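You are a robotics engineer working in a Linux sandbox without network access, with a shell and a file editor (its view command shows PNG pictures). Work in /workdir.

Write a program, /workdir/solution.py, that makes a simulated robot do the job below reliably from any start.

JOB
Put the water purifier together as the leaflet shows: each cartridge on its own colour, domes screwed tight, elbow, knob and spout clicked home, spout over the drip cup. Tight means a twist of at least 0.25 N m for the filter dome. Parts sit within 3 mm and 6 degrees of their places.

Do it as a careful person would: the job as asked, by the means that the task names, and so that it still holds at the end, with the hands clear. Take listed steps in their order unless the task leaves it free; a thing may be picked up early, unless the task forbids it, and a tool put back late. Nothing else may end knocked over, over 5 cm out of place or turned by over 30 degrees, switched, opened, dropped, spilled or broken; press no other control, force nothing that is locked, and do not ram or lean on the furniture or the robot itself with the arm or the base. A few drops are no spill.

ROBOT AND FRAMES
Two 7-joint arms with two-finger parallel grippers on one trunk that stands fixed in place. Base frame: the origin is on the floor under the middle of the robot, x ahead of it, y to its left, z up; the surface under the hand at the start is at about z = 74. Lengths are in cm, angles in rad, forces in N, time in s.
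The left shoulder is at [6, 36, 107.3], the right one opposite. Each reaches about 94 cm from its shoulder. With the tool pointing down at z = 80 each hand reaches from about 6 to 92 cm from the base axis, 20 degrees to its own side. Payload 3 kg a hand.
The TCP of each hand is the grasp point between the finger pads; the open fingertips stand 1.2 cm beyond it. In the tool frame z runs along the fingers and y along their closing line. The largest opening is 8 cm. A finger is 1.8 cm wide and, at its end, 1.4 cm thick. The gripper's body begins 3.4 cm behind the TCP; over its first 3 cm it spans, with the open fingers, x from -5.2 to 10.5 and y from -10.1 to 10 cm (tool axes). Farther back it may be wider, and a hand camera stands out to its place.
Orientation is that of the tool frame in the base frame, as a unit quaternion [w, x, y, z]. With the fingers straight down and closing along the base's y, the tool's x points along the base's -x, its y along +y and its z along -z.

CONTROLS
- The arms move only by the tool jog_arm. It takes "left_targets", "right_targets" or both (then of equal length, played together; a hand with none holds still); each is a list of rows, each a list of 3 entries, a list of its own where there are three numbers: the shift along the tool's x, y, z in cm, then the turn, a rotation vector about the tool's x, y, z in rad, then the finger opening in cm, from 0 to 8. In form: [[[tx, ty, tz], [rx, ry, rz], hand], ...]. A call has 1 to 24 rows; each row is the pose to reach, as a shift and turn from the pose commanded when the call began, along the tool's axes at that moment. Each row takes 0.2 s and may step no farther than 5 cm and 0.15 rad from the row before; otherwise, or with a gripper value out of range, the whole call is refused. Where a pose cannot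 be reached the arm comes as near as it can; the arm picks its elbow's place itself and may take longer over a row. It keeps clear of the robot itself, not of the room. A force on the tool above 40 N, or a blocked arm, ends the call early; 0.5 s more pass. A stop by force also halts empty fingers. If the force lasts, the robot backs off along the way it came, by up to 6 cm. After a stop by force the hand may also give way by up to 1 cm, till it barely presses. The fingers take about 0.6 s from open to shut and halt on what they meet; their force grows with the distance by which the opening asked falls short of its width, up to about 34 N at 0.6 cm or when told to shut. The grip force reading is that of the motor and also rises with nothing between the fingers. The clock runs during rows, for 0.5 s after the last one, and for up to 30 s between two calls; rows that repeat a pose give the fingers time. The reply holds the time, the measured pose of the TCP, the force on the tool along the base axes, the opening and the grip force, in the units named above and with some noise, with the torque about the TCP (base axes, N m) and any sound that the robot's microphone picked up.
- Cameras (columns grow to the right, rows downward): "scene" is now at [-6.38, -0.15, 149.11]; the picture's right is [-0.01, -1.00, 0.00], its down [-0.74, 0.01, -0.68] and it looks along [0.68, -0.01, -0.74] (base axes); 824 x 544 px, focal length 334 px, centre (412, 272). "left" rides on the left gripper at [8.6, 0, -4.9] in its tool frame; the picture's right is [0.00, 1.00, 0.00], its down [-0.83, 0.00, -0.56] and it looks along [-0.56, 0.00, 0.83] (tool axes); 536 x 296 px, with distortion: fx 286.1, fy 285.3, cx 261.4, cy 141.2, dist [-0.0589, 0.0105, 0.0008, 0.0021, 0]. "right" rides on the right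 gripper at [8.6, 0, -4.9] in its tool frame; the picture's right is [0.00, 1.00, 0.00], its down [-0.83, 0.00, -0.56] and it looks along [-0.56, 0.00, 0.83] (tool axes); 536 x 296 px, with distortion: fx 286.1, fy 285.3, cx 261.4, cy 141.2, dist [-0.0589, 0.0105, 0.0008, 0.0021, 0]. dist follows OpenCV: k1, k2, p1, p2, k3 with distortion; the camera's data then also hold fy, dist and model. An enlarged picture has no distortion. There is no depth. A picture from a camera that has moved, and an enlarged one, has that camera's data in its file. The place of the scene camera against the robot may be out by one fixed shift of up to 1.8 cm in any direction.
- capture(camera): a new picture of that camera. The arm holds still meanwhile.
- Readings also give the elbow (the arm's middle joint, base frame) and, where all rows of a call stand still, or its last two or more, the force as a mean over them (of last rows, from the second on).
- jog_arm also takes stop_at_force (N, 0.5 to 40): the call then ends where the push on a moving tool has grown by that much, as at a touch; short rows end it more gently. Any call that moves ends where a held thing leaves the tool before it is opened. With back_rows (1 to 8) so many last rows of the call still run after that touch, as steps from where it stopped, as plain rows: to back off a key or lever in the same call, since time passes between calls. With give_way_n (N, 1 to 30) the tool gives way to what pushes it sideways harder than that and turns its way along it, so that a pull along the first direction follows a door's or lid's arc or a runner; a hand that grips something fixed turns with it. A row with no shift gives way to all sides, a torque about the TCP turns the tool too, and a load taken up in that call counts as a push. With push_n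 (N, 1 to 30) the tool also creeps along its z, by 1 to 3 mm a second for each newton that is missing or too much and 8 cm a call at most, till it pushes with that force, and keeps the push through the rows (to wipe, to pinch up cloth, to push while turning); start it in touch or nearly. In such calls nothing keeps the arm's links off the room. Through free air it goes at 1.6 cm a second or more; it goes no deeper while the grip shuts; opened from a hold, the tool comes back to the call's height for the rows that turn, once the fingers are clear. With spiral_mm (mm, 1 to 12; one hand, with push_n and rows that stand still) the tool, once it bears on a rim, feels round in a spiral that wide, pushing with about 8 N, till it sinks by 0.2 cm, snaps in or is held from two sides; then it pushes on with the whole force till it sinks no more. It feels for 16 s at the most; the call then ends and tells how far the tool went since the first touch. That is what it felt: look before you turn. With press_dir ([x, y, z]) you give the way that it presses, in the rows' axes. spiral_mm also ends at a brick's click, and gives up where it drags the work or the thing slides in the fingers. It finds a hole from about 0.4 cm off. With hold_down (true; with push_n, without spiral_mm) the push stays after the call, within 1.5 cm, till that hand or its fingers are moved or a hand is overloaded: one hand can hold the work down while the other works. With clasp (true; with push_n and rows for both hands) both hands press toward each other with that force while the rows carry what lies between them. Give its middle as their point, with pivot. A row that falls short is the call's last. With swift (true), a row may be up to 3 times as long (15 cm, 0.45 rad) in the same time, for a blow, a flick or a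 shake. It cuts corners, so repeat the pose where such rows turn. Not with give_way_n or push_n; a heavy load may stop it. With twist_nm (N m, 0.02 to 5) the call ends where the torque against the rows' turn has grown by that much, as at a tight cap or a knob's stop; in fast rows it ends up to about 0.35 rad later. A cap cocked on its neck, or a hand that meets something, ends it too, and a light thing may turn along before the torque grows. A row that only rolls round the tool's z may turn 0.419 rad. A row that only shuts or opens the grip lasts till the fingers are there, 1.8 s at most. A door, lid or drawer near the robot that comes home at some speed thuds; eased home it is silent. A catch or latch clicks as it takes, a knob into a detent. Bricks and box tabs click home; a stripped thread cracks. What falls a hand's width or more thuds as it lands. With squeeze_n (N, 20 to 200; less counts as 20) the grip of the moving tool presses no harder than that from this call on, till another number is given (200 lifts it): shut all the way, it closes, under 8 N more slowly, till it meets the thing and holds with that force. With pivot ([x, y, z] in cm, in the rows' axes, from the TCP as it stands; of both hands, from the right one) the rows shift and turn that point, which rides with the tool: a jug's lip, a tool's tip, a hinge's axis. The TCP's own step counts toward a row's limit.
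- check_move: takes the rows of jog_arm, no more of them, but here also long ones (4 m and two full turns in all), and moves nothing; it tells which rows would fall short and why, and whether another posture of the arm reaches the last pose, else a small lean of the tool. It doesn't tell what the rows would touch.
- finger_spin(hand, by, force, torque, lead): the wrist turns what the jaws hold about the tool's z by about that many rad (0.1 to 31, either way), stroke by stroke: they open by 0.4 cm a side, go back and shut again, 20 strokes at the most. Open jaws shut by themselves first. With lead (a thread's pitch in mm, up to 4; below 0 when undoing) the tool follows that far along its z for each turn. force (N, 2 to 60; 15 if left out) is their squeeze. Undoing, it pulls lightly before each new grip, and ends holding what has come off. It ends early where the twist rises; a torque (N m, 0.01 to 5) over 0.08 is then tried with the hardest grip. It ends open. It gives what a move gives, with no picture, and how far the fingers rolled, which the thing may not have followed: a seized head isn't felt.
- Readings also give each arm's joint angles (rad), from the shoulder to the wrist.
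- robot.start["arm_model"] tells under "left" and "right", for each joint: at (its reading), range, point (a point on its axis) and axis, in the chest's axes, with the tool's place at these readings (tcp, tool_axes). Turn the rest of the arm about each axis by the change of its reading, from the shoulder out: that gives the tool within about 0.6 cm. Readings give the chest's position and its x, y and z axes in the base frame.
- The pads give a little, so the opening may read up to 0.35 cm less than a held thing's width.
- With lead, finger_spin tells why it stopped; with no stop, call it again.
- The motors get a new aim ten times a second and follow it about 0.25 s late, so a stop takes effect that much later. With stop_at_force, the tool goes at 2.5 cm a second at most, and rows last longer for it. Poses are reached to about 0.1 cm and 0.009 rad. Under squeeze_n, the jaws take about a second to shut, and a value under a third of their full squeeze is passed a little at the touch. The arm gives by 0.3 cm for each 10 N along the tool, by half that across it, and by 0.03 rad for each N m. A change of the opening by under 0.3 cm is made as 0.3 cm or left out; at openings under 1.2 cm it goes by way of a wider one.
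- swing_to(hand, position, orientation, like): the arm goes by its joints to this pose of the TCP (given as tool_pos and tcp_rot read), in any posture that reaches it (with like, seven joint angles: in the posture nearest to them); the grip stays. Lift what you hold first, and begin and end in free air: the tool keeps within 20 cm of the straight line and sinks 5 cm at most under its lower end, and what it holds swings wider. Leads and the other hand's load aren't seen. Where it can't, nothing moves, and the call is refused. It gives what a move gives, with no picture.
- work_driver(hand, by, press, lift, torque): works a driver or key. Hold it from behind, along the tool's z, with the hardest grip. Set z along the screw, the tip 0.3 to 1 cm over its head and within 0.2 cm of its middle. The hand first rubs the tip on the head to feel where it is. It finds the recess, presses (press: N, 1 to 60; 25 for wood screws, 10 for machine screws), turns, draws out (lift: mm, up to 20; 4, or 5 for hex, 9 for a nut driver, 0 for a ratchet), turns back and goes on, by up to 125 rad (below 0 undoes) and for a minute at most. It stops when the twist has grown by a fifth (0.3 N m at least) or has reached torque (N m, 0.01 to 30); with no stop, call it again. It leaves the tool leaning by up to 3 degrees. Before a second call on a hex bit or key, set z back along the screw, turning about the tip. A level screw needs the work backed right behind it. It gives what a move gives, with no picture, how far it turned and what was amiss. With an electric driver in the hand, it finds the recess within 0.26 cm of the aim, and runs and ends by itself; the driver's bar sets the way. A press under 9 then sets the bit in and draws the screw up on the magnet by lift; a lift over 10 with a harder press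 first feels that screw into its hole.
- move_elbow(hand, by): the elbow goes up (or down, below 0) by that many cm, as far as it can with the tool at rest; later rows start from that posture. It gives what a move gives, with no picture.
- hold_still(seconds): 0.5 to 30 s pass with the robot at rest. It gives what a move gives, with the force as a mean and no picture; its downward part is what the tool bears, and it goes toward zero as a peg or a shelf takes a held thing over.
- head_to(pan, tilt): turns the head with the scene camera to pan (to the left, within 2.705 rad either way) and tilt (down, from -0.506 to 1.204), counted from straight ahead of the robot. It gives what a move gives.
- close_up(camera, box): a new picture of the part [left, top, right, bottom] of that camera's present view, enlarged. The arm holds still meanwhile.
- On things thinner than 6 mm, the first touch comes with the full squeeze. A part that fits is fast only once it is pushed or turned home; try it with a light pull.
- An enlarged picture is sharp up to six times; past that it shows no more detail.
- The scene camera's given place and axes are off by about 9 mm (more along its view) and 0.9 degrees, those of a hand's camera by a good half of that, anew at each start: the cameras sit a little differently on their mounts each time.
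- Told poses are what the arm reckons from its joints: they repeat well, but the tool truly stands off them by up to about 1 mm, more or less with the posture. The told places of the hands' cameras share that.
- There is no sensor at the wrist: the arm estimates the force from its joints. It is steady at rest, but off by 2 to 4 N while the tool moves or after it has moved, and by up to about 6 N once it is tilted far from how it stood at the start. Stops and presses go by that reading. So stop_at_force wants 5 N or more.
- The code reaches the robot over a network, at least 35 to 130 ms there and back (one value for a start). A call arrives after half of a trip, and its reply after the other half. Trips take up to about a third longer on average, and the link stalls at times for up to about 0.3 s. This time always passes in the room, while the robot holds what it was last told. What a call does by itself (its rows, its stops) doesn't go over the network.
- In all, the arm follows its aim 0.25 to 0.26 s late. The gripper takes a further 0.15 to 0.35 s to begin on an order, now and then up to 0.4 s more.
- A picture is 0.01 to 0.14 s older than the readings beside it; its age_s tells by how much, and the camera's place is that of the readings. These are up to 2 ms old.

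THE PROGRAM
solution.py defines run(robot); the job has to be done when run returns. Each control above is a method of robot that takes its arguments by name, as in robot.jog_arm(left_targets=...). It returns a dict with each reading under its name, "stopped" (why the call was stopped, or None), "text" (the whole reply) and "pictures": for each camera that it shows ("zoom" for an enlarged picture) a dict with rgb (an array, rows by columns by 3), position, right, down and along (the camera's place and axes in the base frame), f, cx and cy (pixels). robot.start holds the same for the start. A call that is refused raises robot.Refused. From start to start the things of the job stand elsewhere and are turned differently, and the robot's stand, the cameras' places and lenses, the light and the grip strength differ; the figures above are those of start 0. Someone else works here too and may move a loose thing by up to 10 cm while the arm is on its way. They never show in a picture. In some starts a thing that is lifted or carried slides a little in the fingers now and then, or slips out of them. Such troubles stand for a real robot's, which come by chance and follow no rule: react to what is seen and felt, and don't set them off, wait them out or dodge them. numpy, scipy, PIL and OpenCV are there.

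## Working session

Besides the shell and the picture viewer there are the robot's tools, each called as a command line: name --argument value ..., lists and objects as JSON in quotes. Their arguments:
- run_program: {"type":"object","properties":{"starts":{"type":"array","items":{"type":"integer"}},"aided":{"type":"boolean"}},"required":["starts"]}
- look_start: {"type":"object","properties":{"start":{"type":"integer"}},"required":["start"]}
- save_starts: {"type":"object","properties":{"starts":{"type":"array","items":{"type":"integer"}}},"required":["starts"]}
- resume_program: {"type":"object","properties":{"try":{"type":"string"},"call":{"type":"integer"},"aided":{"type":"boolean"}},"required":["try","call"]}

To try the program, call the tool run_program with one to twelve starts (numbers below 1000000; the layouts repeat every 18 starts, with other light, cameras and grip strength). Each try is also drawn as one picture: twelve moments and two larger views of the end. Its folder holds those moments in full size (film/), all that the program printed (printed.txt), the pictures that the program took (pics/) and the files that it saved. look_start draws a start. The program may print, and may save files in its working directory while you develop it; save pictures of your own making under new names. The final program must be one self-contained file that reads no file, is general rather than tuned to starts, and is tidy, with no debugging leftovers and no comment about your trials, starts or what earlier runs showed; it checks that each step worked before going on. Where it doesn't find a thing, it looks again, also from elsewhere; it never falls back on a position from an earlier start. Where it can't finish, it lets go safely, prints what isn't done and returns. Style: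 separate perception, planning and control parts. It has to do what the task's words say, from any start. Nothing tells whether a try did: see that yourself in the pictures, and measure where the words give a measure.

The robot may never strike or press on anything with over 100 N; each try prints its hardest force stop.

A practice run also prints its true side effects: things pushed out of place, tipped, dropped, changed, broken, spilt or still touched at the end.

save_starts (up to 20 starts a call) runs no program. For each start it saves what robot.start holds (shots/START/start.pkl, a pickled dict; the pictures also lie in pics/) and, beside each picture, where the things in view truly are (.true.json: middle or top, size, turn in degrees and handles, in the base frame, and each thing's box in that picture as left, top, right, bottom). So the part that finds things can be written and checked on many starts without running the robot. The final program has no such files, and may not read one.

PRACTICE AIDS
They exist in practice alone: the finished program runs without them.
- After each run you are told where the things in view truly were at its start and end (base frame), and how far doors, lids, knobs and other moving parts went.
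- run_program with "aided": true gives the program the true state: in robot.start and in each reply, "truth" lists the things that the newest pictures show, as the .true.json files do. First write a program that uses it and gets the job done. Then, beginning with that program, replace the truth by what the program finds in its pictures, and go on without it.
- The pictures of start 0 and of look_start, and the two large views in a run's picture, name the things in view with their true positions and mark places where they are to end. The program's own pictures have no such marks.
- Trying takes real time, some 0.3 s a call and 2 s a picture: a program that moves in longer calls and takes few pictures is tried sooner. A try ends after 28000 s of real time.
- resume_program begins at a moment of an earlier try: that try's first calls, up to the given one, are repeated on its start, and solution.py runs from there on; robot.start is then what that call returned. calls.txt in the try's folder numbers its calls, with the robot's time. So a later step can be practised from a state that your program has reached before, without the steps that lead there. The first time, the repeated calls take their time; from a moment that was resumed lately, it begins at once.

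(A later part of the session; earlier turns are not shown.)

run_program --starts '[99,84,85,86,88,89]' --aided true

```text
start 99: the program ran to its end; ended at 1788 s after 1114 calls; force stops 0; side effects: none; picture: runs/037_start99/film.png
truly, at the start (base frame, cm): purifier base middle [65.1, -0.9, 77.1], turned -83.0 degrees; sealing ring middle [46.0, 8.6, 75.7], turned -78.0 degrees; sediment cartridge middle [43.0, 28.1, 78.2], turned -109.0 degrees; cartridge stopper middle [80.4, -34.5, 75.2], turned -154.0 degrees; sealing ring middle [47.5, 1.2, 75.7], turned -78.0 degrees; carbon cartridge middle [46.7, 17.7, 78.2], turned 148.0 degrees; cartridge stopper middle [43.2, -13.2, 75.3], turned -49.0 degrees; sealing ring middle [49.1, -6.1, 75.7], turned -78.0 degrees; mineral cartridge middle [56.5, 31.3, 78.2], turned -78.0 degrees; cartridge stopper middle [47.4, -22.3, 75.3], turned 122.0 degrees; drip cup middle [50.0, -39.4, 74.9], turned 89.0 degrees; drip grid middle [57.9, -37.2, 75.1], turned -78.0 degrees; filter dome middle [67.0, -27.4, 76.7], turned 119.0 degrees; filter dome middle [78.6, -25.7, 76.7], turned -171.0 degrees; filter dome middle [91.1, -23.9, 76.7], turned 153.0 degrees; hose elbow middle [81.2, -6.0, 75.0], turned 86.0 degrees
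truly, at the end (base frame, cm): purifier base middle [65.1, -0.9, 77.1], turned -83.0 degrees; sealing ring middle [70.8, -10.3, 77.0], turned -103.0 degrees; sediment cartridge middle [68.3, 9.6, 82.8], turned -98.0 degrees; sealing ring middle [68.4, 9.5, 77.0], turned -100.0 degrees; carbon cartridge middle [69.5, -0.3, 82.8], turned 109.0 degrees; sealing ring middle [69.5, -0.3, 77.0], turned -74.0 degrees; mineral cartridge middle [70.8, -10.3, 82.8], turned 63.0 degrees; drip cup middle [60.3, -5.5, 77.7], turned 176.0 degrees; drip grid middle [60.4, -5.5, 79.1], turned 22.0 degrees; filter dome middle [70.9, -10.2, 83.5], turned 139.0 degrees; filter dome middle [68.4, 9.6, 83.5], turned 94.0 degrees; filter dome middle [69.6, -0.3, 83.5], turned -8.0 degrees; hose elbow middle [58.4, 10.8, 79.3], turned -83.0 degrees; curved spout middle [60.9, -9.9, 83.2], turned -83.0 degrees; tap knob middle [59.3, 3.0, 78.2], turned 165.0 degrees
Setback: the hose elbow has moved.
Setback: the right hand did not get where it should (stopped in row 3 (right hand): the held thing left the tool; the commanded pose is now the measured one).
Setback: the right arm cannot come down from where it is.
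The purifier is put together.
4092 s, cpu 289, 454 MB pics 378

start 84: the program ran to its end; ended at 1783 s after 1088 calls; force stops 0; side effects: none; picture: runs/037_start84/film.png
truly, at the start (base frame, cm): purifier base middle [59.7, -3.1, 77.1], turned -75.0 degrees; sealing ring middle [40.2, 5.2, 75.7], turned -77.0 degrees; sediment cartridge middle [45.7, 18.8, 78.2], turned 47.0 degrees; cartridge stopper middle [35.5, -1.0, 75.3], turned -77.0 degrees; sealing ring middle [41.9, -2.1, 75.7], turned -77.0 degrees; carbon cartridge middle [38.6, 26.0, 78.2], turned -137.0 degrees; cartridge stopper middle [38.8, -19.0, 75.2], turned 33.0 degrees; sealing ring middle [43.7, -9.4, 75.7], turned -77.0 degrees; mineral cartridge middle [35.5, -6.8, 78.2], turned -67.0 degrees; cartridge stopper middle [75.6, -35.7, 75.3], turned 134.0 degrees; drip cup middle [64.6, -32.6, 74.9], turned -156.0 degrees; drip grid middle [57.8, -40.4, 75.1], turned 103.0 degrees; filter dome middle [63.7, -24.1, 80.2], turned -104.0 degrees; filter dome middle [73.0, -25.9, 76.7], turned 9.0 degrees; filter dome middle [82.8, -24.7, 76.7], turned -155.0 degrees; hose elbow middle [32.8, 14.2, 75.0], turned 56.0 degrees
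truly, at the end (base frame, cm): purifier base middle [59.6, -3.1, 77.1], turned -75.0 degrees; sediment cartridge middle [61.3, 7.6, 82.8], turned 9.0 degrees; carbon cartridge middle [63.9, -1.9, 82.8], turned 160.0 degrees; mineral cartridge middle [66.7, -11.5, 82.8], turned -161.0 degrees; drip cup middle [55.6, -8.3, 77.7], turned 75.0 degrees; drip grid middle [55.6, -8.2, 79.1], turned -149.0 degrees; filter dome middle [61.4, 7.7, 83.5], turned -96.0 degrees; filter dome middle [64.0, -1.9, 83.5], turned -49.0 degrees; filter dome middle [66.6, -11.5, 83.5], turned -40.0 degrees; hose elbow middle [51.3, 7.4, 79.3], turned -75.0 degrees; curved spout middle [56.8, -12.7, 83.2], turned -75.0 degrees; tap knob middle [53.4, -0.2, 78.2], turned 172.0 degrees
Setback: the filter dome has moved.
The purifier is put together.
4374 s, cpu 302, 485 MB pics 361

start 85: the program ran to its end; ended at 1696 s after 1126 calls; force stops 0; side effects: none; picture: runs/037_start85/film.png
truly, at the start (base frame, cm): purifier base middle [50.2, -34.9, 77.1], turned -105.0 degrees; sealing ring middle [36.5, -16.5, 75.7], turned -105.0 degrees; sediment cartridge middle [39.7, 0.2, 78.2], turned 90.0 degrees; cartridge stopper middle [32.4, -53.5, 75.3], turned -52.0 degrees; sealing ring middle [34.6, -23.8, 75.7], turned -105.0 degrees; carbon cartridge middle [60.7, -2.1, 78.2], turned 3.0 degrees; cartridge stopper middle [24.6, -38.3, 75.3], turned 180.0 degrees; sealing ring middle [32.7, -31.0, 75.7], turned -105.0 degrees; mineral cartridge middle [40.1, 8.2, 78.2], turned 1.0 degrees; cartridge stopper middle [38.6, -65.1, 75.3], turned 109.0 degrees; drip cup middle [44.1, -69.5, 74.9], turned 75.0 degrees; filter dome middle [70.3, -61.0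, 76.7], turned -160.0 degrees; filter dome middle [40.8, -53.3, 76.7], turned -127.0 degrees; filter dome middle [57.4, -58.6, 80.2], turned -99.0 degrees; hose elbow middle [49.4, -13.6, 75.0], turned -63.0 degrees; curved spout middle [48.7, 5.0, 75.3], turned -108.0 degrees
truly, at the end (base frame, cm): purifier base middle [50.0, -34.8, 77.1], turned -104.0 degrees; sediment cartridge middle [56.9, -26.3, 82.8], turned 39.0 degrees; carbon cartridge middle [54.4, -36.0, 82.8], turned -31.0 degrees; mineral cartridge middle [52.1, -45.6, 82.8], turned -101.0 degrees; drip cup middle [43.9, -37.3, 77.7], turned 106.0 degrees; drip grid middle [44.0, -37.3, 79.1], turned -118.0 degrees; filter dome middle [54.5, -35.9, 83.5], turned 153.0 degrees; filter dome middle [52.1, -45.6, 83.5], turned 142.0 degrees; filter dome middle [56.9, -26.2, 83.5], turned -88.0 degrees; hose elbow middle [48.0, -21.5, 79.3], turned -103.0 degrees; curved spout middle [43.0, -41.7, 83.2], turned -105.0 degrees; tap knob middle [46.1, -29.1, 78.2], turned 152.0 degrees
Setback: no drip grid can be seen.
Setback: the right arm cannot come down from where it is.
The purifier is put together.
4052 s, cpu 260, 406 MB pics 389

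start 86: the program ran to its end; ended at 1723 s after 1111 calls; force stops 0; side effects: none; picture: runs/037_start86/film.png
truly, at the start (base frame, cm): purifier base middle [60.3, -23.7, 77.1], turned -92.0 degrees; sealing ring middle [41.6, -8.2, 75.7], turned -99.0 degrees; sediment cartridge middle [46.9, 4.9, 78.2], turned -107.0 degrees; cartridge stopper middle [44.8, -30.8, 75.2], turned 77.0 degrees; sealing ring middle [40.4, -15.6, 75.7], turned -99.0 degrees; carbon cartridge middle [58.1, -1.2, 78.2], turned -8.0 degrees; cartridge stopper middle [32.6, -16.6, 75.3], turned -4.0 degrees; sealing ring middle [39.2, -23.0, 75.7], turned -99.0 degrees; mineral cartridge middle [49.1, 11.6, 78.2], turned 112.0 degrees; cartridge stopper middle [63.0, -44.4, 75.3], turned -166.0 degrees; drip cup middle [29.1, -54.6, 74.9], turned -14.0 degrees; drip grid middle [36.0, -55.2, 75.1], turned -99.0 degrees; filter dome middle [44.0, -52.7, 76.7], turned -31.0 degrees; filter dome middle [54.7, -55.3, 76.7], turned -161.0 degrees; filter dome middle [71.7, -51.7, 76.7], turned 125.0 degrees; hose elbow middle [56.0, 8.2, 75.0], turned -36.0 degrees
truly, at the end (base frame, cm): purifier base middle [60.0, -23.6, 77.1], turned -92.0 degrees; sediment cartridge middle [64.9, -13.8, 82.8], turned -109.0 degrees; carbon cartridge middle [64.6, -23.8, 82.8], turned -23.0 degrees; mineral cartridge middle [64.3, -33.8, 82.8], turned 55.0 degrees; drip cup middle [54.6, -27.5, 77.7], turned 76.0 degrees; drip grid middle [54.6, -27.4, 79.1], turned -2.0 degrees; filter dome middle [64.3, -33.8, 83.5], turned -57.0 degrees; filter dome middle [64.9, -13.8, 83.5], turned 153.0 degrees; filter dome middle [64.6, -23.8, 83.5], turned 177.0 degrees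; hose elbow middle [55.2, -11.1, 79.3], turned -92.0 degrees; curved spout middle [54.5, -31.9, 83.2], turned -91.0 degrees; tap knob middle [55.0, -19.0, 78.2], turned 156.0 degrees
Setback: the right hand did not get where it should (stopped in row 4 (right hand): the held thing left the tool; the commanded pose is now the measured one).
Setback: the left hand did not get where it should (stopped in row 4 (left hand): the held thing left the tool; the commanded pose is now the measured one).
The purifier is put together.
4088 s, cpu 319, 430 MB pics 369

start 88: the program ran to its end; ended at 1583 s after 988 calls; force stops 0; side effects: none; picture: runs/037_start88/film.png
truly, at the start (base frame, cm): purifier base middle [65.0, -16.1, 77.1], turned -88.0 degrees; sealing ring middle [47.9, -3.7, 75.7], turned -87.0 degrees; sediment cartridge middle [47.3, 5.0, 78.2], turned -24.0 degrees; cartridge stopper middle [44.1, -31.0, 75.3], turned -57.0 degrees; sealing ring middle [48.4, -11.2, 75.7], turned -87.0 degrees; carbon cartridge middle [80.8, -13.3, 78.2], turned 76.0 degrees; cartridge stopper middle [62.1, -51.6, 75.3], turned 148.0 degrees; sealing ring middle [48.8, -18.7, 75.7], turned -87.0 degrees; mineral cartridge middle [46.0, 11.4, 78.2], turned -12.0 degrees; cartridge stopper middle [81.2, -25.9, 75.3], turned -152.0 degrees; drip cup middle [47.1, -51.0, 74.9], turned -128.0 degrees; drip grid middle [69.8, -51.9, 75.1], turned -160.0 degrees; filter dome middle [64.4, -37.3, 76.7], turned 89.0 degrees; filter dome middle [76.4, -39.9, 76.7], turned -11.0 degrees; filter dome middle [89.8, -42.1, 76.7], turned -119.0 degrees; hose elbow middle [63.3, 1.4, 75.0], turned 27.0 degrees
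truly, at the end (base frame, cm): purifier base middle [65.1, -16.1, 77.1], turned -88.0 degrees; sediment cartridge middle [69.4, -6.1, 82.8], turned -68.0 degrees; carbon cartridge middle [69.6, -16.0, 82.8], turned 95.0 degrees; sealing ring middle [69.4, -6.0, 77.0], turned -68.0 degrees; mineral cartridge middle [69.9, -26.0, 82.8], turned -84.0 degrees; cartridge stopper middle [69.6, -16.0, 87.5], turned -136.0 degrees; drip cup middle [60.0, -20.3, 77.7], turned -24.0 degrees; drip grid middle [60.0, -20.3, 79.1], turned -73.0 degrees; filter dome middle [69.4, -6.0, 83.5], turned -33.0 degrees; filter dome middle [69.7, -16.0, 83.5], turned -144.0 degrees; filter dome middle [70.0, -26.0, 83.5], turned 175.0 degrees; hose elbow middle [59.5, -3.9, 79.3], turned -88.0 degrees; curved spout middle [60.2, -24.7, 83.2], turned -90.0 degrees; tap knob middle [59.8, -11.8, 78.2], turned -14.0 degrees
The purifier is put together.
3832 s, cpu 229, 477 MB pics 341

start 89: the program ran to its end; ended at 2472 s after 1466 calls; force stops 0; side effects: none; picture: runs/037_start89/film.png
truly, at the start (base frame, cm): purifier base middle [68.5, -20.9, 77.1], turned -93.0 degrees; sealing ring middle [50.9, -8.0, 75.7], turned -92.0 degrees; sediment cartridge middle [52.9, 2.3, 78.2], turned -173.0 degrees; cartridge stopper middle [43.3, -33.2, 75.3], turned 175.0 degrees; sealing ring middle [50.6, -15.5, 75.7], turned -92.0 degrees; carbon cartridge middle [86.3, 10.3, 78.2], turned -29.0 degrees; cartridge stopper middle [44.3, -8.2, 75.3], turned 26.0 degrees; sealing ring middle [50.3, -23.0, 75.7], turned -92.0 degrees; mineral cartridge middle [45.1, 2.9, 78.2], turned -42.0 degrees; cartridge stopper middle [40.7, -38.3, 75.3], turned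 122.0 degrees; drip cup middle [59.9, -42.6, 74.9], turned 138.0 degrees; drip grid middle [45.5, -55.6, 75.1], turned 149.0 degrees; filter dome middle [77.8, -55.6, 76.7], turned -38.0 degrees; filter dome middle [71.8, -43.6, 76.7], turned 87.0 degrees; filter dome middle [68.8, -53.6, 76.7], turned -54.0 degrees; hose elbow middle [52.7, 9.7, 75.0], turned 103.0 degrees
truly, at the end (base frame, cm): purifier base middle [68.6, -21.0, 77.1], turned -94.0 degrees; sealing ring middle [73.8, -11.3, 77.0], turned -96.0 degrees; sediment cartridge middle [73.8, -11.4, 82.8], turned 180.0 degrees; sealing ring middle [73.2, -21.3, 77.0], turned -96.0 degrees; carbon cartridge middle [73.2, -21.3, 82.8], turned -128.0 degrees; cartridge stopper middle [73.8, -11.3, 87.4], turned 113.0 degrees; sealing ring middle [72.5, -31.3, 77.0], turned -78.0 degrees; mineral cartridge middle [72.5, -31.2, 82.8], turned -103.0 degrees; drip cup middle [63.2, -24.6, 77.7], turned 114.0 degrees; drip grid middle [63.1, -24.5, 79.1], turned -109.0 degrees; filter dome middle [72.6, -31.3, 83.5], turned 92.0 degrees; filter dome middle [73.9, -11.3, 83.5], turned -179.0 degrees; filter dome middle [73.2, -21.3, 83.5], turned -111.0 degrees; hose elbow middle [64.3, -8.3, 79.3], turned -94.0 degrees; curved spout middle [62.9, -29.1, 83.2], turned -94.0 degrees; tap knob middle [63.7, -16.1, 78.2], turned 54.0 degrees
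Setback: the stopper is not where it was.
Setback: the filter dome is not home.
Setback: the right hand did not get where it should (stopped in row 4 (right hand): the held thing left the tool; the commanded pose is now the measured one).
Setback: the filter dome is not home.
Setback: the right hand was stopped on its way: stopped in row 5 (right hand): the held thing left the tool; the commanded pose is now the measured one.
Setback: the right hand did not get where it should (stopped in row 10 (right hand): the held thing left the tool; the commanded pose is now the measured one).
The purifier is put together.
6241 s, cpu 426, 386 MB pics 452
```

```bash
cd /workdir; for r in 99 85 89; do echo "== $r"; grep "PLAN\|SETBACK\|screwed\| home" runs/037_start$r/log.txt | grep -B3 -A2 "SETBACK" | cut -c1-150; done
```

```text
== 99
 340 PLAN sealing ring | hose elbow 19.4 right grip 36 lean 26 carry ([34.6, 36.6, 75.0], None) clock 146.8
 357 SETBACK the hose elbow has moved
 435 PLAN sealing ring | filter dome 14.7 right grip 8 lean 30 carry ([50.4, 24.6, 74.0], None) clock 198.8
 549 PLAN sealing ring | sealing ring 2.5 right grip 0 lean 1 carry goal clock 255.9
--
1314 PLAN stopper | filter dome 44.8 right grip 28 lean 15 carry ([33.6, 34.4, 76.8], None) clock 625.6
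1417 PLAN stopper | stopper 23.6 right grip 25 lean 22 drag ([79.0, -28.5, 75.0], None) clock 687.3
1459 PLAN stopper | stopper 2.8 right grip 4 lean 3 carry goal clock 716.1
1478 SETBACK the right hand did not get where it should (stopped in row 3 (right hand): the held thing left the tool; the commanded pose is now the me
1541 PLAN stopper | stopper 11.8 right grip 17 lean 26 carry ([39.7, 18.8, 75.0], None) clock 761.8
1627 PLAN stopper | stopper 2.2 right grip 4 lean 3 carry goal clock 809.8
--
3188 PLAN knob | knob 1.9 right grip 4 lean 26 carry goal clock 1331.0
3277 home True left 0.01
3318 PLAN hose elbow | hose elbow 27.2 right grip 86 lean 55 drag ([81.9, -16.6, 75.0], None) clock 1378.2
3327 SETBACK the right arm cannot come down from where it is
3369 PLAN hose elbow | hose elbow 28.7 right grip 86 lean 45 drag ([81.8, -16.6, 75.1], None) clock 1407.5
3433 PLAN hose elbow | hose elbow 18.7 right grip 83 lean 23 carry ([42.7, 25.1, 75.0], None) clock 1441.7
== 85
3429 home True left 0.00
3459 PLAN drip cup | drip cup 5.4 right grip 4 lean 25 carry goal clock 1373.8
3551 home True left -0.00
3572 SETBACK no drip grid can be seen
3726 PLAN drip grid | drip grid 6.5 right grip 2 lean 12 carry goal clock 1518.5
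3732 SETBACK the right arm cannot come down from where it is
3775 PLAN drip grid | drip grid 8.4 right grip 2 lean 12 carry goal clock 1548.3
3831 home True left 0.06
== 89
1022 home True left -0.08
1051 PLAN stopper | stopper 3.5 right grip 1 lean 20 carry goal clock 503.0
1118 home True left -0.09
1157 SETBACK the stopper is not where it was
1201 PLAN stopper | stopper 1.5 right grip 1 lean 20 carry goal clock 573.0
1270 home True left -0.06
--
2197 PLAN filter dome | filter dome 0.8 right grip 0 lean 0 carry goal clock 973.2
2532 screwed 0.55 of 0.87 True
2825 home False left -0.01
2832 SETBACK the filter dome is not home
2875 PLAN filter dome | filter dome 0.7 right grip 0 lean 0 carry goal clock 1164.3
3283 screwed 0.92 of 0.92 True
3283 home True left -1.26
3320 PLAN filter dome | filter dome 13.6 right grip 12 lean 15 carry ([65.1, 2.2, 76.8], None) clock 1274.0
3409 PLAN filter dome | filter dome 6.1 right grip 6 lean 46 carry ([59.1, 2.4, 74.0], None) clock 1317.6
3432 SETBACK the right hand did not get where it should (stopped in row 4 (right hand): the held thing left the tool; the commanded pose is now the me
3505 PLAN filter dome | filter dome 6.6 left grip 7 lean 31 carry ([59.1, 2.4, 74.0], None) clock 1372.3
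3592 PLAN filter dome | filter dome 0.9 right grip 0 lean 0 carry goal clock 1420.8
3913 screwed 0.67 of 0.92 True
4203 home False left -0.02
4212 SETBACK the filter dome is not home
4254 PLAN filter dome | filter dome 0.7 right grip 0 lean 0 carry goal clock 1605.3
4618 screwed 0.92 of 0.92 True
4618 home True left -1.28
4649 PLAN knob | knob 2.8 right grip 0 lean 1 carry goal clock 1703.1
4678 SETBACK the right hand was stopped on its way: stopped in row 5 (right hand): the held thing left the tool; the commanded pose is now the measure
4732 PLAN knob | knob 16.4 right grip 19 lean 2 carry ([60.8, 1.1, 75.5], None) clock 1744.8
4820 PLAN knob | knob 10.0 right grip 9 lean 29 carry ([74.2, -49.4, 74.0], None) clock 1787.9
4874 SETBACK the right hand did not get where it should (stopped in row 10 (right hand): the held thing left the tool; the commanded pose is now the m
4989 PLAN knob | knob 22.7 right grip 27 lean 22 drag ([81.0, -53.9, 75.2], None) clock 1878.2
5050 PLAN knob | knob 16.3 right grip 26 lean 5 carry ([59.2, 2.4, 75.5], None) clock 1914.1
```

```bash
cd /workdir && ls && wc -l src/*.py && ls runs | tail -20
```

```text
build.py
exp
pics
runs
shots
solution.py
src
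start0
survey.py
    98 src/a_maths.py
   215 src/b_shape.py
   275 src/c_parts.py
   177 src/d_view.py
   216 src/e_fit.py
   138 src/f_arm.py
   357 src/g_world.py
   473 src/h_plan.py
   132 src/h_tactics.py
   216 src/i_rig.py
   287 src/j_sight.py
   268 src/k_skills.py
   136 src/l_job.py
    72 src/z_dev.py
  3060 total
034_start62
034_start63
034_start70
035_start72
035_start76
035_start81
035_start83
035_start87
036_start91
036_start92
036_start93
036_start97
036_start98
037_start84
037_start85
037_start86
037_start88
037_start89
037_start99
mc
```

```bash
cd /workdir && cat src/k_skills.py src/l_job.py
```

```text
# ======================================================================================
# Control: picking, placing and fastening
# ======================================================================================

HOVER = 1.0                      # height over a seat at which a part is lined up with it
FIRM_PUSHES = (26.0, 33.0)       # N
TIGHT = 0.5                      # N m; a dome counts as tight from 0.25 on
MOST_STROKES = 60


class Skills:
    """What one hand does with one part. Each skill checks its result, and raises a Setback if that is wrong."""

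    def __init__(self, rig, world, planner, sight):
        self.rig, self.world, self.planner, self.sight = rig, world, planner, sight
        self.last_visit = None

    # ---- Coming and going ----

    def approach(self, visit, thing, height, target):
        """Takes the hand through the air and, if its target is still there, down till it is that high over a visit."""
        rig, planner, hand = self.rig, self.planner, visit.hand
        self.last_visit, way = visit, planner.way_down(hand, visit)
        entry = rig.arms[hand].follow(paced(way[::-1], 3.0), visit.posture)[0][-1]
        rig.travel(planner, hand, entry, lambda posture: planner.can_follow(hand, way, posture, thing))
        if not planner.can_follow(hand, way, rig.posture(hand), thing):
            raise Setback(f"the {hand} arm cannot come down from where it is")
        if target:
            self.sight.confirm(hand, target)
        if not rig.loads[hand]:
            rig.openings[hand] = visit.grip.opening
        rig.move(hand, [*way[:2], raised(way[2], height)], CAREFUL)

    def withdraw(self, hand, back=0.0):
        """Backs the hand off along its fingers, and raises it over the parts."""
        rig = self.rig
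        start = backed(rig.aims[hand], back)
        above, entry = self.planner.aloft(start, self.planner.swept_balls(hand))
        rig.move(hand, [start, raised(start, min(1.5, above[2, 3] - start[2, 3]))], 0.6)
        rig.move(hand, [above, entry], 2.5)
        self.last_visit = None

    # ---- Picking ----

    def close_on(self, visit, thing, squeeze):
        rig, hand = self.rig, visit.hand
        self.approach(visit, thing, 3.0, thing)
        self.sight.confirm(hand, thing)
        rig.lead(hand, [backed(visit.tool, visit.grip.back), visit.tool], 0.4, stop_at_force=TOUCH)
        if rig.miss(hand, visit.tool) > 0.3:
            raise Setback(f"the fingers met something on their way to the {thing.kind.name}")
        rig.set_fingers(hand, 0.0, squeeze_n=squeeze)

    def grasp(self, visit, thing):
        self.close_on(visit, thing, thing.kind.squeeze)
        if not self.rig.holds(visit.hand, visit.grip):
            raise Setback(f"the fingers missed the {thing.kind.name}")
        self.rig.loads[visit.hand] = Load(thing, visit.grip, inverse(visit.tool) @ unspun(visit.part, thing.pose))

    def pick(self, visit, thing):
        self.grasp(visit, thing)
        self.withdraw(visit.hand)
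        self.rig.heard = ""
        self.sight.measure_load(visit.hand)
        self.sight.watch(visit.hand)

    # ---- Drawing things over the table ----

    def roll_out(self, visit, thing, berth):
        """Sets the shut fingertips on the part and rolls it toward the berth; it goes about half as far as they do."""
        rig, hand = self.rig, visit.hand
        self.approach(visit, thing, 1.5, thing)
        if rig.feel(hand, raised(visit.tool, -1.3), 5.0) < -1.15:
            raise Setback(f"the fingertips missed the {thing.kind.name}")
        rig.rub(hand, berth.rest @ inverse(thing.pose) @ rig.aims[hand], 6.0)
        thing.pose = blend(thing.pose, berth.rest, [0.55])[0]
        self.planner.failed.append(visit.tool)
        self.withdraw(hand)

    def drag(self, visit, thing, berth):
        """Pinches the part lightly, however it comes to lie between the fingers, and drags it to the berth."""
        rig, hand = self.rig, visit.hand
        self.close_on(visit, thing, 20)
        if rig.width(hand) < 0.3 or not rig.lead(hand, [berth.rest @ inverse(thing.pose) @ visit.tool], 0.4, stop_at_force=15.0):
            raise Setback(f"the {thing.kind.name} does not come along")
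        thing.pose = berth.rest
        rig.set_fingers(hand, visit.grip.opening)
        self.withdraw(hand, visit.grip.back)

    def haul(self, visit, base, berth):
        """Draws the base over the table by one of its necks."""
        rig, hand = self.rig, visit.hand
        self.grasp(visit, base)
        try:
            rig.lead(hand, [berth.rest @ inverse(base.pose) @ visit.tool], 0.2, stop_at_force=30.0)
        finally:
            self.let_go(hand, rig.tool(hand), berth)
        self.sight.measure_base(hand, 1.0)

    # ---- Placing ----

    def line_up(self, hand, place, seat, height):
        """Brings the load exactly over a place on its seat; returns the tool's pose that puts it there."""
        rig = self.rig
        self.sight.measure_load(hand)
        if seat:
            self.sight.measure_seat(hand, seat, (seat.pose @ place)[:3, 3])
        load, target = rig.loads[hand], seat.pose @ place if seat else place
        if load.thing.kind.shape.fold > 1:
            target = unspun(target, rig.tool(hand) @ load.frame)
        tool = target @ inverse(load.frame)
        rig.trim(hand, raised(tool, height))
        return tool

    def lower(self, visit, berth):
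        """Lowers the load till it touches its berth, and makes sure that it has gone in."""
        rig, hand, seat = self.rig, visit.hand, berth.seat
        thing, entry = rig.loads[hand].thing, min(berth.depth, 1.6)
        place, inside = inverse(seat.pose) @ visit.part if seat else visit.part, max(0.3, entry - 0.3) if seat else 0.8
        self.approach(visit, thing, berth.depth + HOVER + 0.5, seat)
        tool = self.line_up(hand, place, seat, berth.depth + HOVER)
        if berth.depth > entry:
            if rig.feel(hand, raised(tool, HOVER), stride=0.4) > 0.3:
                raise Setback(f"the {thing.kind.name} does not pass over what is under it")
            tool = self.line_up(hand, place, seat, HOVER)
        for attempt in range(3):
            if rig.feel(hand, raised(tool, -0.1)) >= inside and attempt and seat:
                rig.rub(hand, rig.aims[hand], TOUCH, spiral_mm=4)
                tool = raised(rig.tool(hand), -rig.height_over(hand, tool))
            say('left %.2f' % rig.height_over(hand, tool), (rig.tool(hand) - tool)[:2, 3].round(2))  # DEV
            rig.check_load(hand)
            may_stick = attempt and thing.kind is STOPPER        # it would pull its cartridge up with it
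            if rig.height_over(hand, tool) < inside or may_stick:
                return tool
            rig.move(hand, [raised(tool, entry + HOVER)], 0.6)
            tool = self.line_up(hand, place, seat, entry + HOVER)
        raise Setback(f"the {thing.kind.name} does not go in")

    def deliver(self, hand, berths):
        """Lowers the load into the best of the berths; returns the tool's pose there, and that berth."""
        visit, berth = self.planner.placing(hand, berths) if berths else (None, None)
        if visit is None:
            raise Setback(f"the {self.rig.loads[hand].thing.kind.name} cannot be put there as it is held")
        return self.lower(visit, berth), berth

    def centre(self, hand, tool, berth):
        """Shifts the load, and with it a seat that has play, to the middle of the berth; returns the tool's pose there."""
        shift = pose((berth.release - tool @ self.rig.loads[hand].frame)[:3, 3] * (1, 1, 0))
        self.rig.lead(hand, [shift @ tool], 0.2, stop_at_force=TOUCH)
        self.world.move(berth.seat, shift @ berth.seat.pose)
        return shift @ tool

    def let_go(self, hand, tool, berth):
        """Leaves the load, which has been brought to its berth by that pose of the tool."""
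        rig = self.rig
        (thing, grip, frame), rig.loads[hand] = rig.loads[hand], None
        self.world.move(thing, berth.rest @ inverse(berth.release) @ tool @ frame)
        rig.set_fingers(hand, grip.opening)
        self.withdraw(hand, grip.back)

    def carry(self, visit, thing, berth):
        self.pick(visit, thing)
        self.let_go(visit.hand, *self.deliver(visit.hand, [berth]))

    def put_down(self, hand):
        """Leaves the load on a free part of the table, or failing that on whatever is under it."""
        rig, planner, thing = self.rig, self.planner, self.rig.loads[hand].thing
        for berths in (planner.berths(thing, [[hand]], False), planner.berths(thing, [[hand]], True), planner.makeshifts(hand)):
            try:
                tool, berth = self.deliver(hand, berths)
                break
            except Setback:
                self.withdraw(hand)
        else:
            rig.feel(hand, raised(rig.aims[hand], TABLE_Z - rig.aims[hand][2, 3]), stride=0.5)
            tool, berth = rig.tool(hand), Berth(np.eye(4), np.eye(4))
        self.let_go(hand, tool, berth)

    # ---- Fastening; each tells whether the load is home ----

    def settle(self, hand, tool):
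        return self.rig.height_over(hand, tool) < 0.3

    def push(self, hand, tool):
        for force, gap in zip(FIRM_PUSHES, (0.08, 0.2)):
            if self.rig.height_over(hand, tool) > gap:
                self.rig.press(hand, tool, force)
        return self.settle(hand, tool)

    def click(self, hand, tool):
        for force in FIRM_PUSHES:
            if "snap" not in self.rig.heard:
                self.rig.press(hand, tool, force)
        return "snap" in self.rig.heard

    def screw(self, hand, tool):
        """A dome that gets tight before it is down sits askew or on something, and is undone again."""
        rig, load = self.rig, self.rig.loads[hand]
        rig.feel(hand, raised(rig.aims[hand], -0.6))
        due = min(DOME_SINK + rig.height_over(hand, tool), THREAD)
        upright = unspun(pose((*(tool @ load.frame)[:2, 3], rig.tool(hand)[2, 3])) @ DOWN, rig.tool(hand))
        sunk, tight = self.wind(hand, upright, due + 0.4)
        say('screwed %.2f of %.2f' % (sunk, due), tight)  # DEV
        if tight and sunk > due - 0.25:
            return True
        self.wind(hand, raised(upright, -sunk), -THREAD)
        return False

    def wind(self, hand, upright, depth):
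        """Turns the load stroke by stroke till it has sunk or risen so far, or is tight; returns both findings."""
        rig, sunk, inward = self.rig, 0.0, depth > 0
        first, last = sorted(self.planner.roll_range(hand, upright), reverse=not inward)
        for _ in range(MOST_STROKES):
            start = raised(upright, -sunk) @ spin(first)
            rig.set_fingers(hand, rig.loads[hand].grip.width + 1.3)
            rig.roll(hand, first - rig.roll_from(hand, upright))
            rig.trim(hand, start)
            rig.set_fingers(hand, 0.0, squeeze_n=20 if inward else 200)
            rig.check_load(hand)
            gripped = rig.tool(hand)
            easy = rig.roll(hand, last - first, LEAD, twist_nm=0.8 * TIGHT if inward else 5.0)
            sunk += LEAD * (rig.roll_from(hand, upright) - first)
            upright = pose(((gripped + rig.tool(hand)) / 2 - upright)[:3, 3] * (1, 1, 0)) @ upright      # the axis as felt
            if inward and not easy and self.tighten(hand):
                return sunk, True
            if abs(sunk) > abs(depth):
                break
        return sunk, False

    def tighten(self, hand):
        """Twists the load in tiny steps; tells whether it came to resist as a tight dome does."""
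        self.rig.set_fingers(hand, 0.0, squeeze_n=200)
        for _ in range(6):
            self.rig.roll(hand, 0.015)
            say('twist', self.rig.twist(hand), self.rig.readings[f"{hand}_gripper_force"])  # DEV
            if self.rig.twist(hand) > TIGHT:
                return True
        return False

    # ---- After a setback ----

    def unseat(self, hand):
        """Lifts the load out of its seat if a light pull will do; tells whether it did."""
        rig, start = self.rig, self.rig.aims[hand]
        loose = rig.lead(hand, [raised(start, 1.5)], 0.2, stop_at_force=TOUCH)
        if not loose:
            rig.lead(hand, [start], 0.2)
        return loose

    def recover(self):
        """Gets both hands up in the air, and empty."""
        rig, hand, back = self.rig, self.rig.busy_hand, 0.0
        if hand is None:
            return
        if self.last_visit:
            self.planner.failed.append(self.last_visit.tool)
            back = self.last_visit.grip.back * (rig.miss(hand, self.last_visit.tool) < 3)
        if load := rig.loads[hand]:
            rig.set_fingers(hand, 0.0)
            width, load.thing.score = rig.width(hand), 0.0
            rig.loads[hand] = load._replace(grip=load.grip._replace(width=width)) if width > 0.2 else None
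            if not rig.loads[hand]:
                self.world.things.remove(load.thing)
        if not rig.loads[hand] and rig.openings[hand] < 1:
            rig.set_fingers(hand, min(rig.width(hand) + 1.3, 8.0))
        self.withdraw(hand, 0.0 if rig.loads[hand] else back)
        if rig.loads[hand]:
            self.put_down(hand)
# ======================================================================================
# The job: the leaflet's steps, one after the other
# ======================================================================================

PATIENCE = 7               # setbacks that one step may suffer
MOST_MOVES = 24            # moves that one step may take


class Job:
    def __init__(self, robot):
        self.rig, self.world = Rig(robot), World()
        DEVLOG['world'], DEVLOG['job'] = self.world, self  # DEV
        self.planner = Planner(self.world, self.rig)
        self.sight = Sight(self.rig, self.world, self.planner)
        self.skills = Skills(self.rig, self.world, self.planner, self.sight)
        self.tactics = None

    def measured_move(self, step, goal):
        """The next move, planned after a close look at the part that it concerns."""
        measured = [self.world.the(BASE)]
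        while True:
            move = self.tactics.next_move(step, goal)
            things = [move.thing] if move else self.tactics.loose(step.kind)
            thing = next((thing for thing in things if thing not in measured), None)
            if thing is None and move is None:
                raise Setback(f"no {step.kind.name} can be " + ("taken to its place" if things else "seen"))
            if thing is None:
                return move
            self.sight.refresh(thing, move and move.visit)
            measured.append(thing)

    def advance(self, step):
        """Makes one move toward the step's end."""
        goal = self.tactics.goal_of(step)
        for part in self.tactics.loose(step.kind):
            if step.fasten == "settle" and self.tactics.lodged(part, goal.rest):
                part.pose = goal.rest
                if self.sits(part, step):
                    return
        cost, thing, visit, berth, skill = self.measured_move(step, goal)
        log_plan(step, cost, thing, visit, berth, goal, skill)  # DEV
        if berth is goal:
            self.fit(step, thing, visit, goal)
        else:
            getattr(self.skills, skill)(visit, thing, berth)

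    def sits(self, part, step):
        """Counts the step as done by the part if a close look bears that out."""
        part.home, part.score = step, 0.0
        self.sight.check_seat(part)
        return part.home is step

    def fit(self, step, part, visit, goal):
        """Brings the part to its seat unless it is in it already, takes it home, and checks that it sits there."""
        skills, hand = self.skills, visit.hand
        lodged = step.fasten != "settle" and self.tactics.lodged(part, goal.release)
        if lodged:
            skills.grasp(visit, part)
            tool = raised(visit.tool, goal.release[2, 3] - visit.part[2, 3])
        else:
            skills.pick(visit, part)
            tool, _ = skills.deliver(hand, [goal])
            if step.seat:
                tool = skills.centre(hand, tool, goal)
        try:
            home = getattr(skills, step.fasten)(hand, tool) or (lodged and skills.settle(hand, raised(tool, -step.sink)))
        except Setback:
            home = lodged = False
        say('home', home, 'left %.2f' % self.rig.height_over(hand, tool))  # DEV
        if lodged and not home and skills.unseat(hand):
            self.world.doubt_all_under(part)
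            raise Setback(f"the {part.kind.name} does not go home, and is taken out again")
        skills.let_go(hand, tool, goal)
        if not (home and self.sits(part, step)):
            raise Setback(f"the {part.kind.name} is not home")

    def look_round(self):
        """Surveys the table; if that fails, again with the head turned aside."""
        pan, tilt = self.rig.readings["head pan, tilt"]
        for aside in (0.0, -0.25, 0.25):
            try:
                if aside:
                    self.rig.call("head_to", pan=pan + aside, tilt=tilt)
                self.sight.survey()
                self.tactics = Tactics(self.world, self.planner)
                snapshot(self, 'world.pkl')  # DEV
                return
            except Setback as setback:
                print(f"Setback: {setback}.")

    def assemble(self):
        """Works through the steps, and ends with a look at the whole. After a setback it takes stock first."""
        moves, setbacks, reviewed, shaken = Counter(), Counter(), False, False
        while self.tactics.open_steps() or not reviewed:
            step = next(iter(self.tactics.open_steps()), None)
            if setbacks[id(step)] > PATIENCE or moves[id(step)] > MOST_MOVES:
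                return
            try:
                if shaken or step is None:
                    self.skills.recover()
                    self.sight.review()
                    reviewed, shaken = True, False
                else:
                    reviewed = False
                    moves[id(step)] += 1
                    self.advance(step)
            except Exception as setback:
                print(f"Setback: {setback}.")
                log_setback(setback)  # DEV
                setbacks[id(step)] += 1
                shaken = True

    def leave(self):
        """Lets go of everything, takes the hands clear, and tells what is not done."""
        for action in (self.skills.recover, lambda: self.rig.park(self.planner)):
            try:
                action()
            except Setback as setback:
                print(f"Setback: {setback}.")
        if self.tactics is None:
            print("Nothing is done: the purifier's base could not be measured.")
        elif self.tactics.open_steps():
            print("Not fitted:", ", ".join(step.kind.name for step in self.tactics.open_steps()) + ".")
        else:
            print("The purifier is put together.")


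def run(robot):
    job = Job(robot)
    try:
        job.look_round()
        if job.tactics:
            job.assemble()
    finally:
        job.leave()
        log_end(job)  # DEV
```

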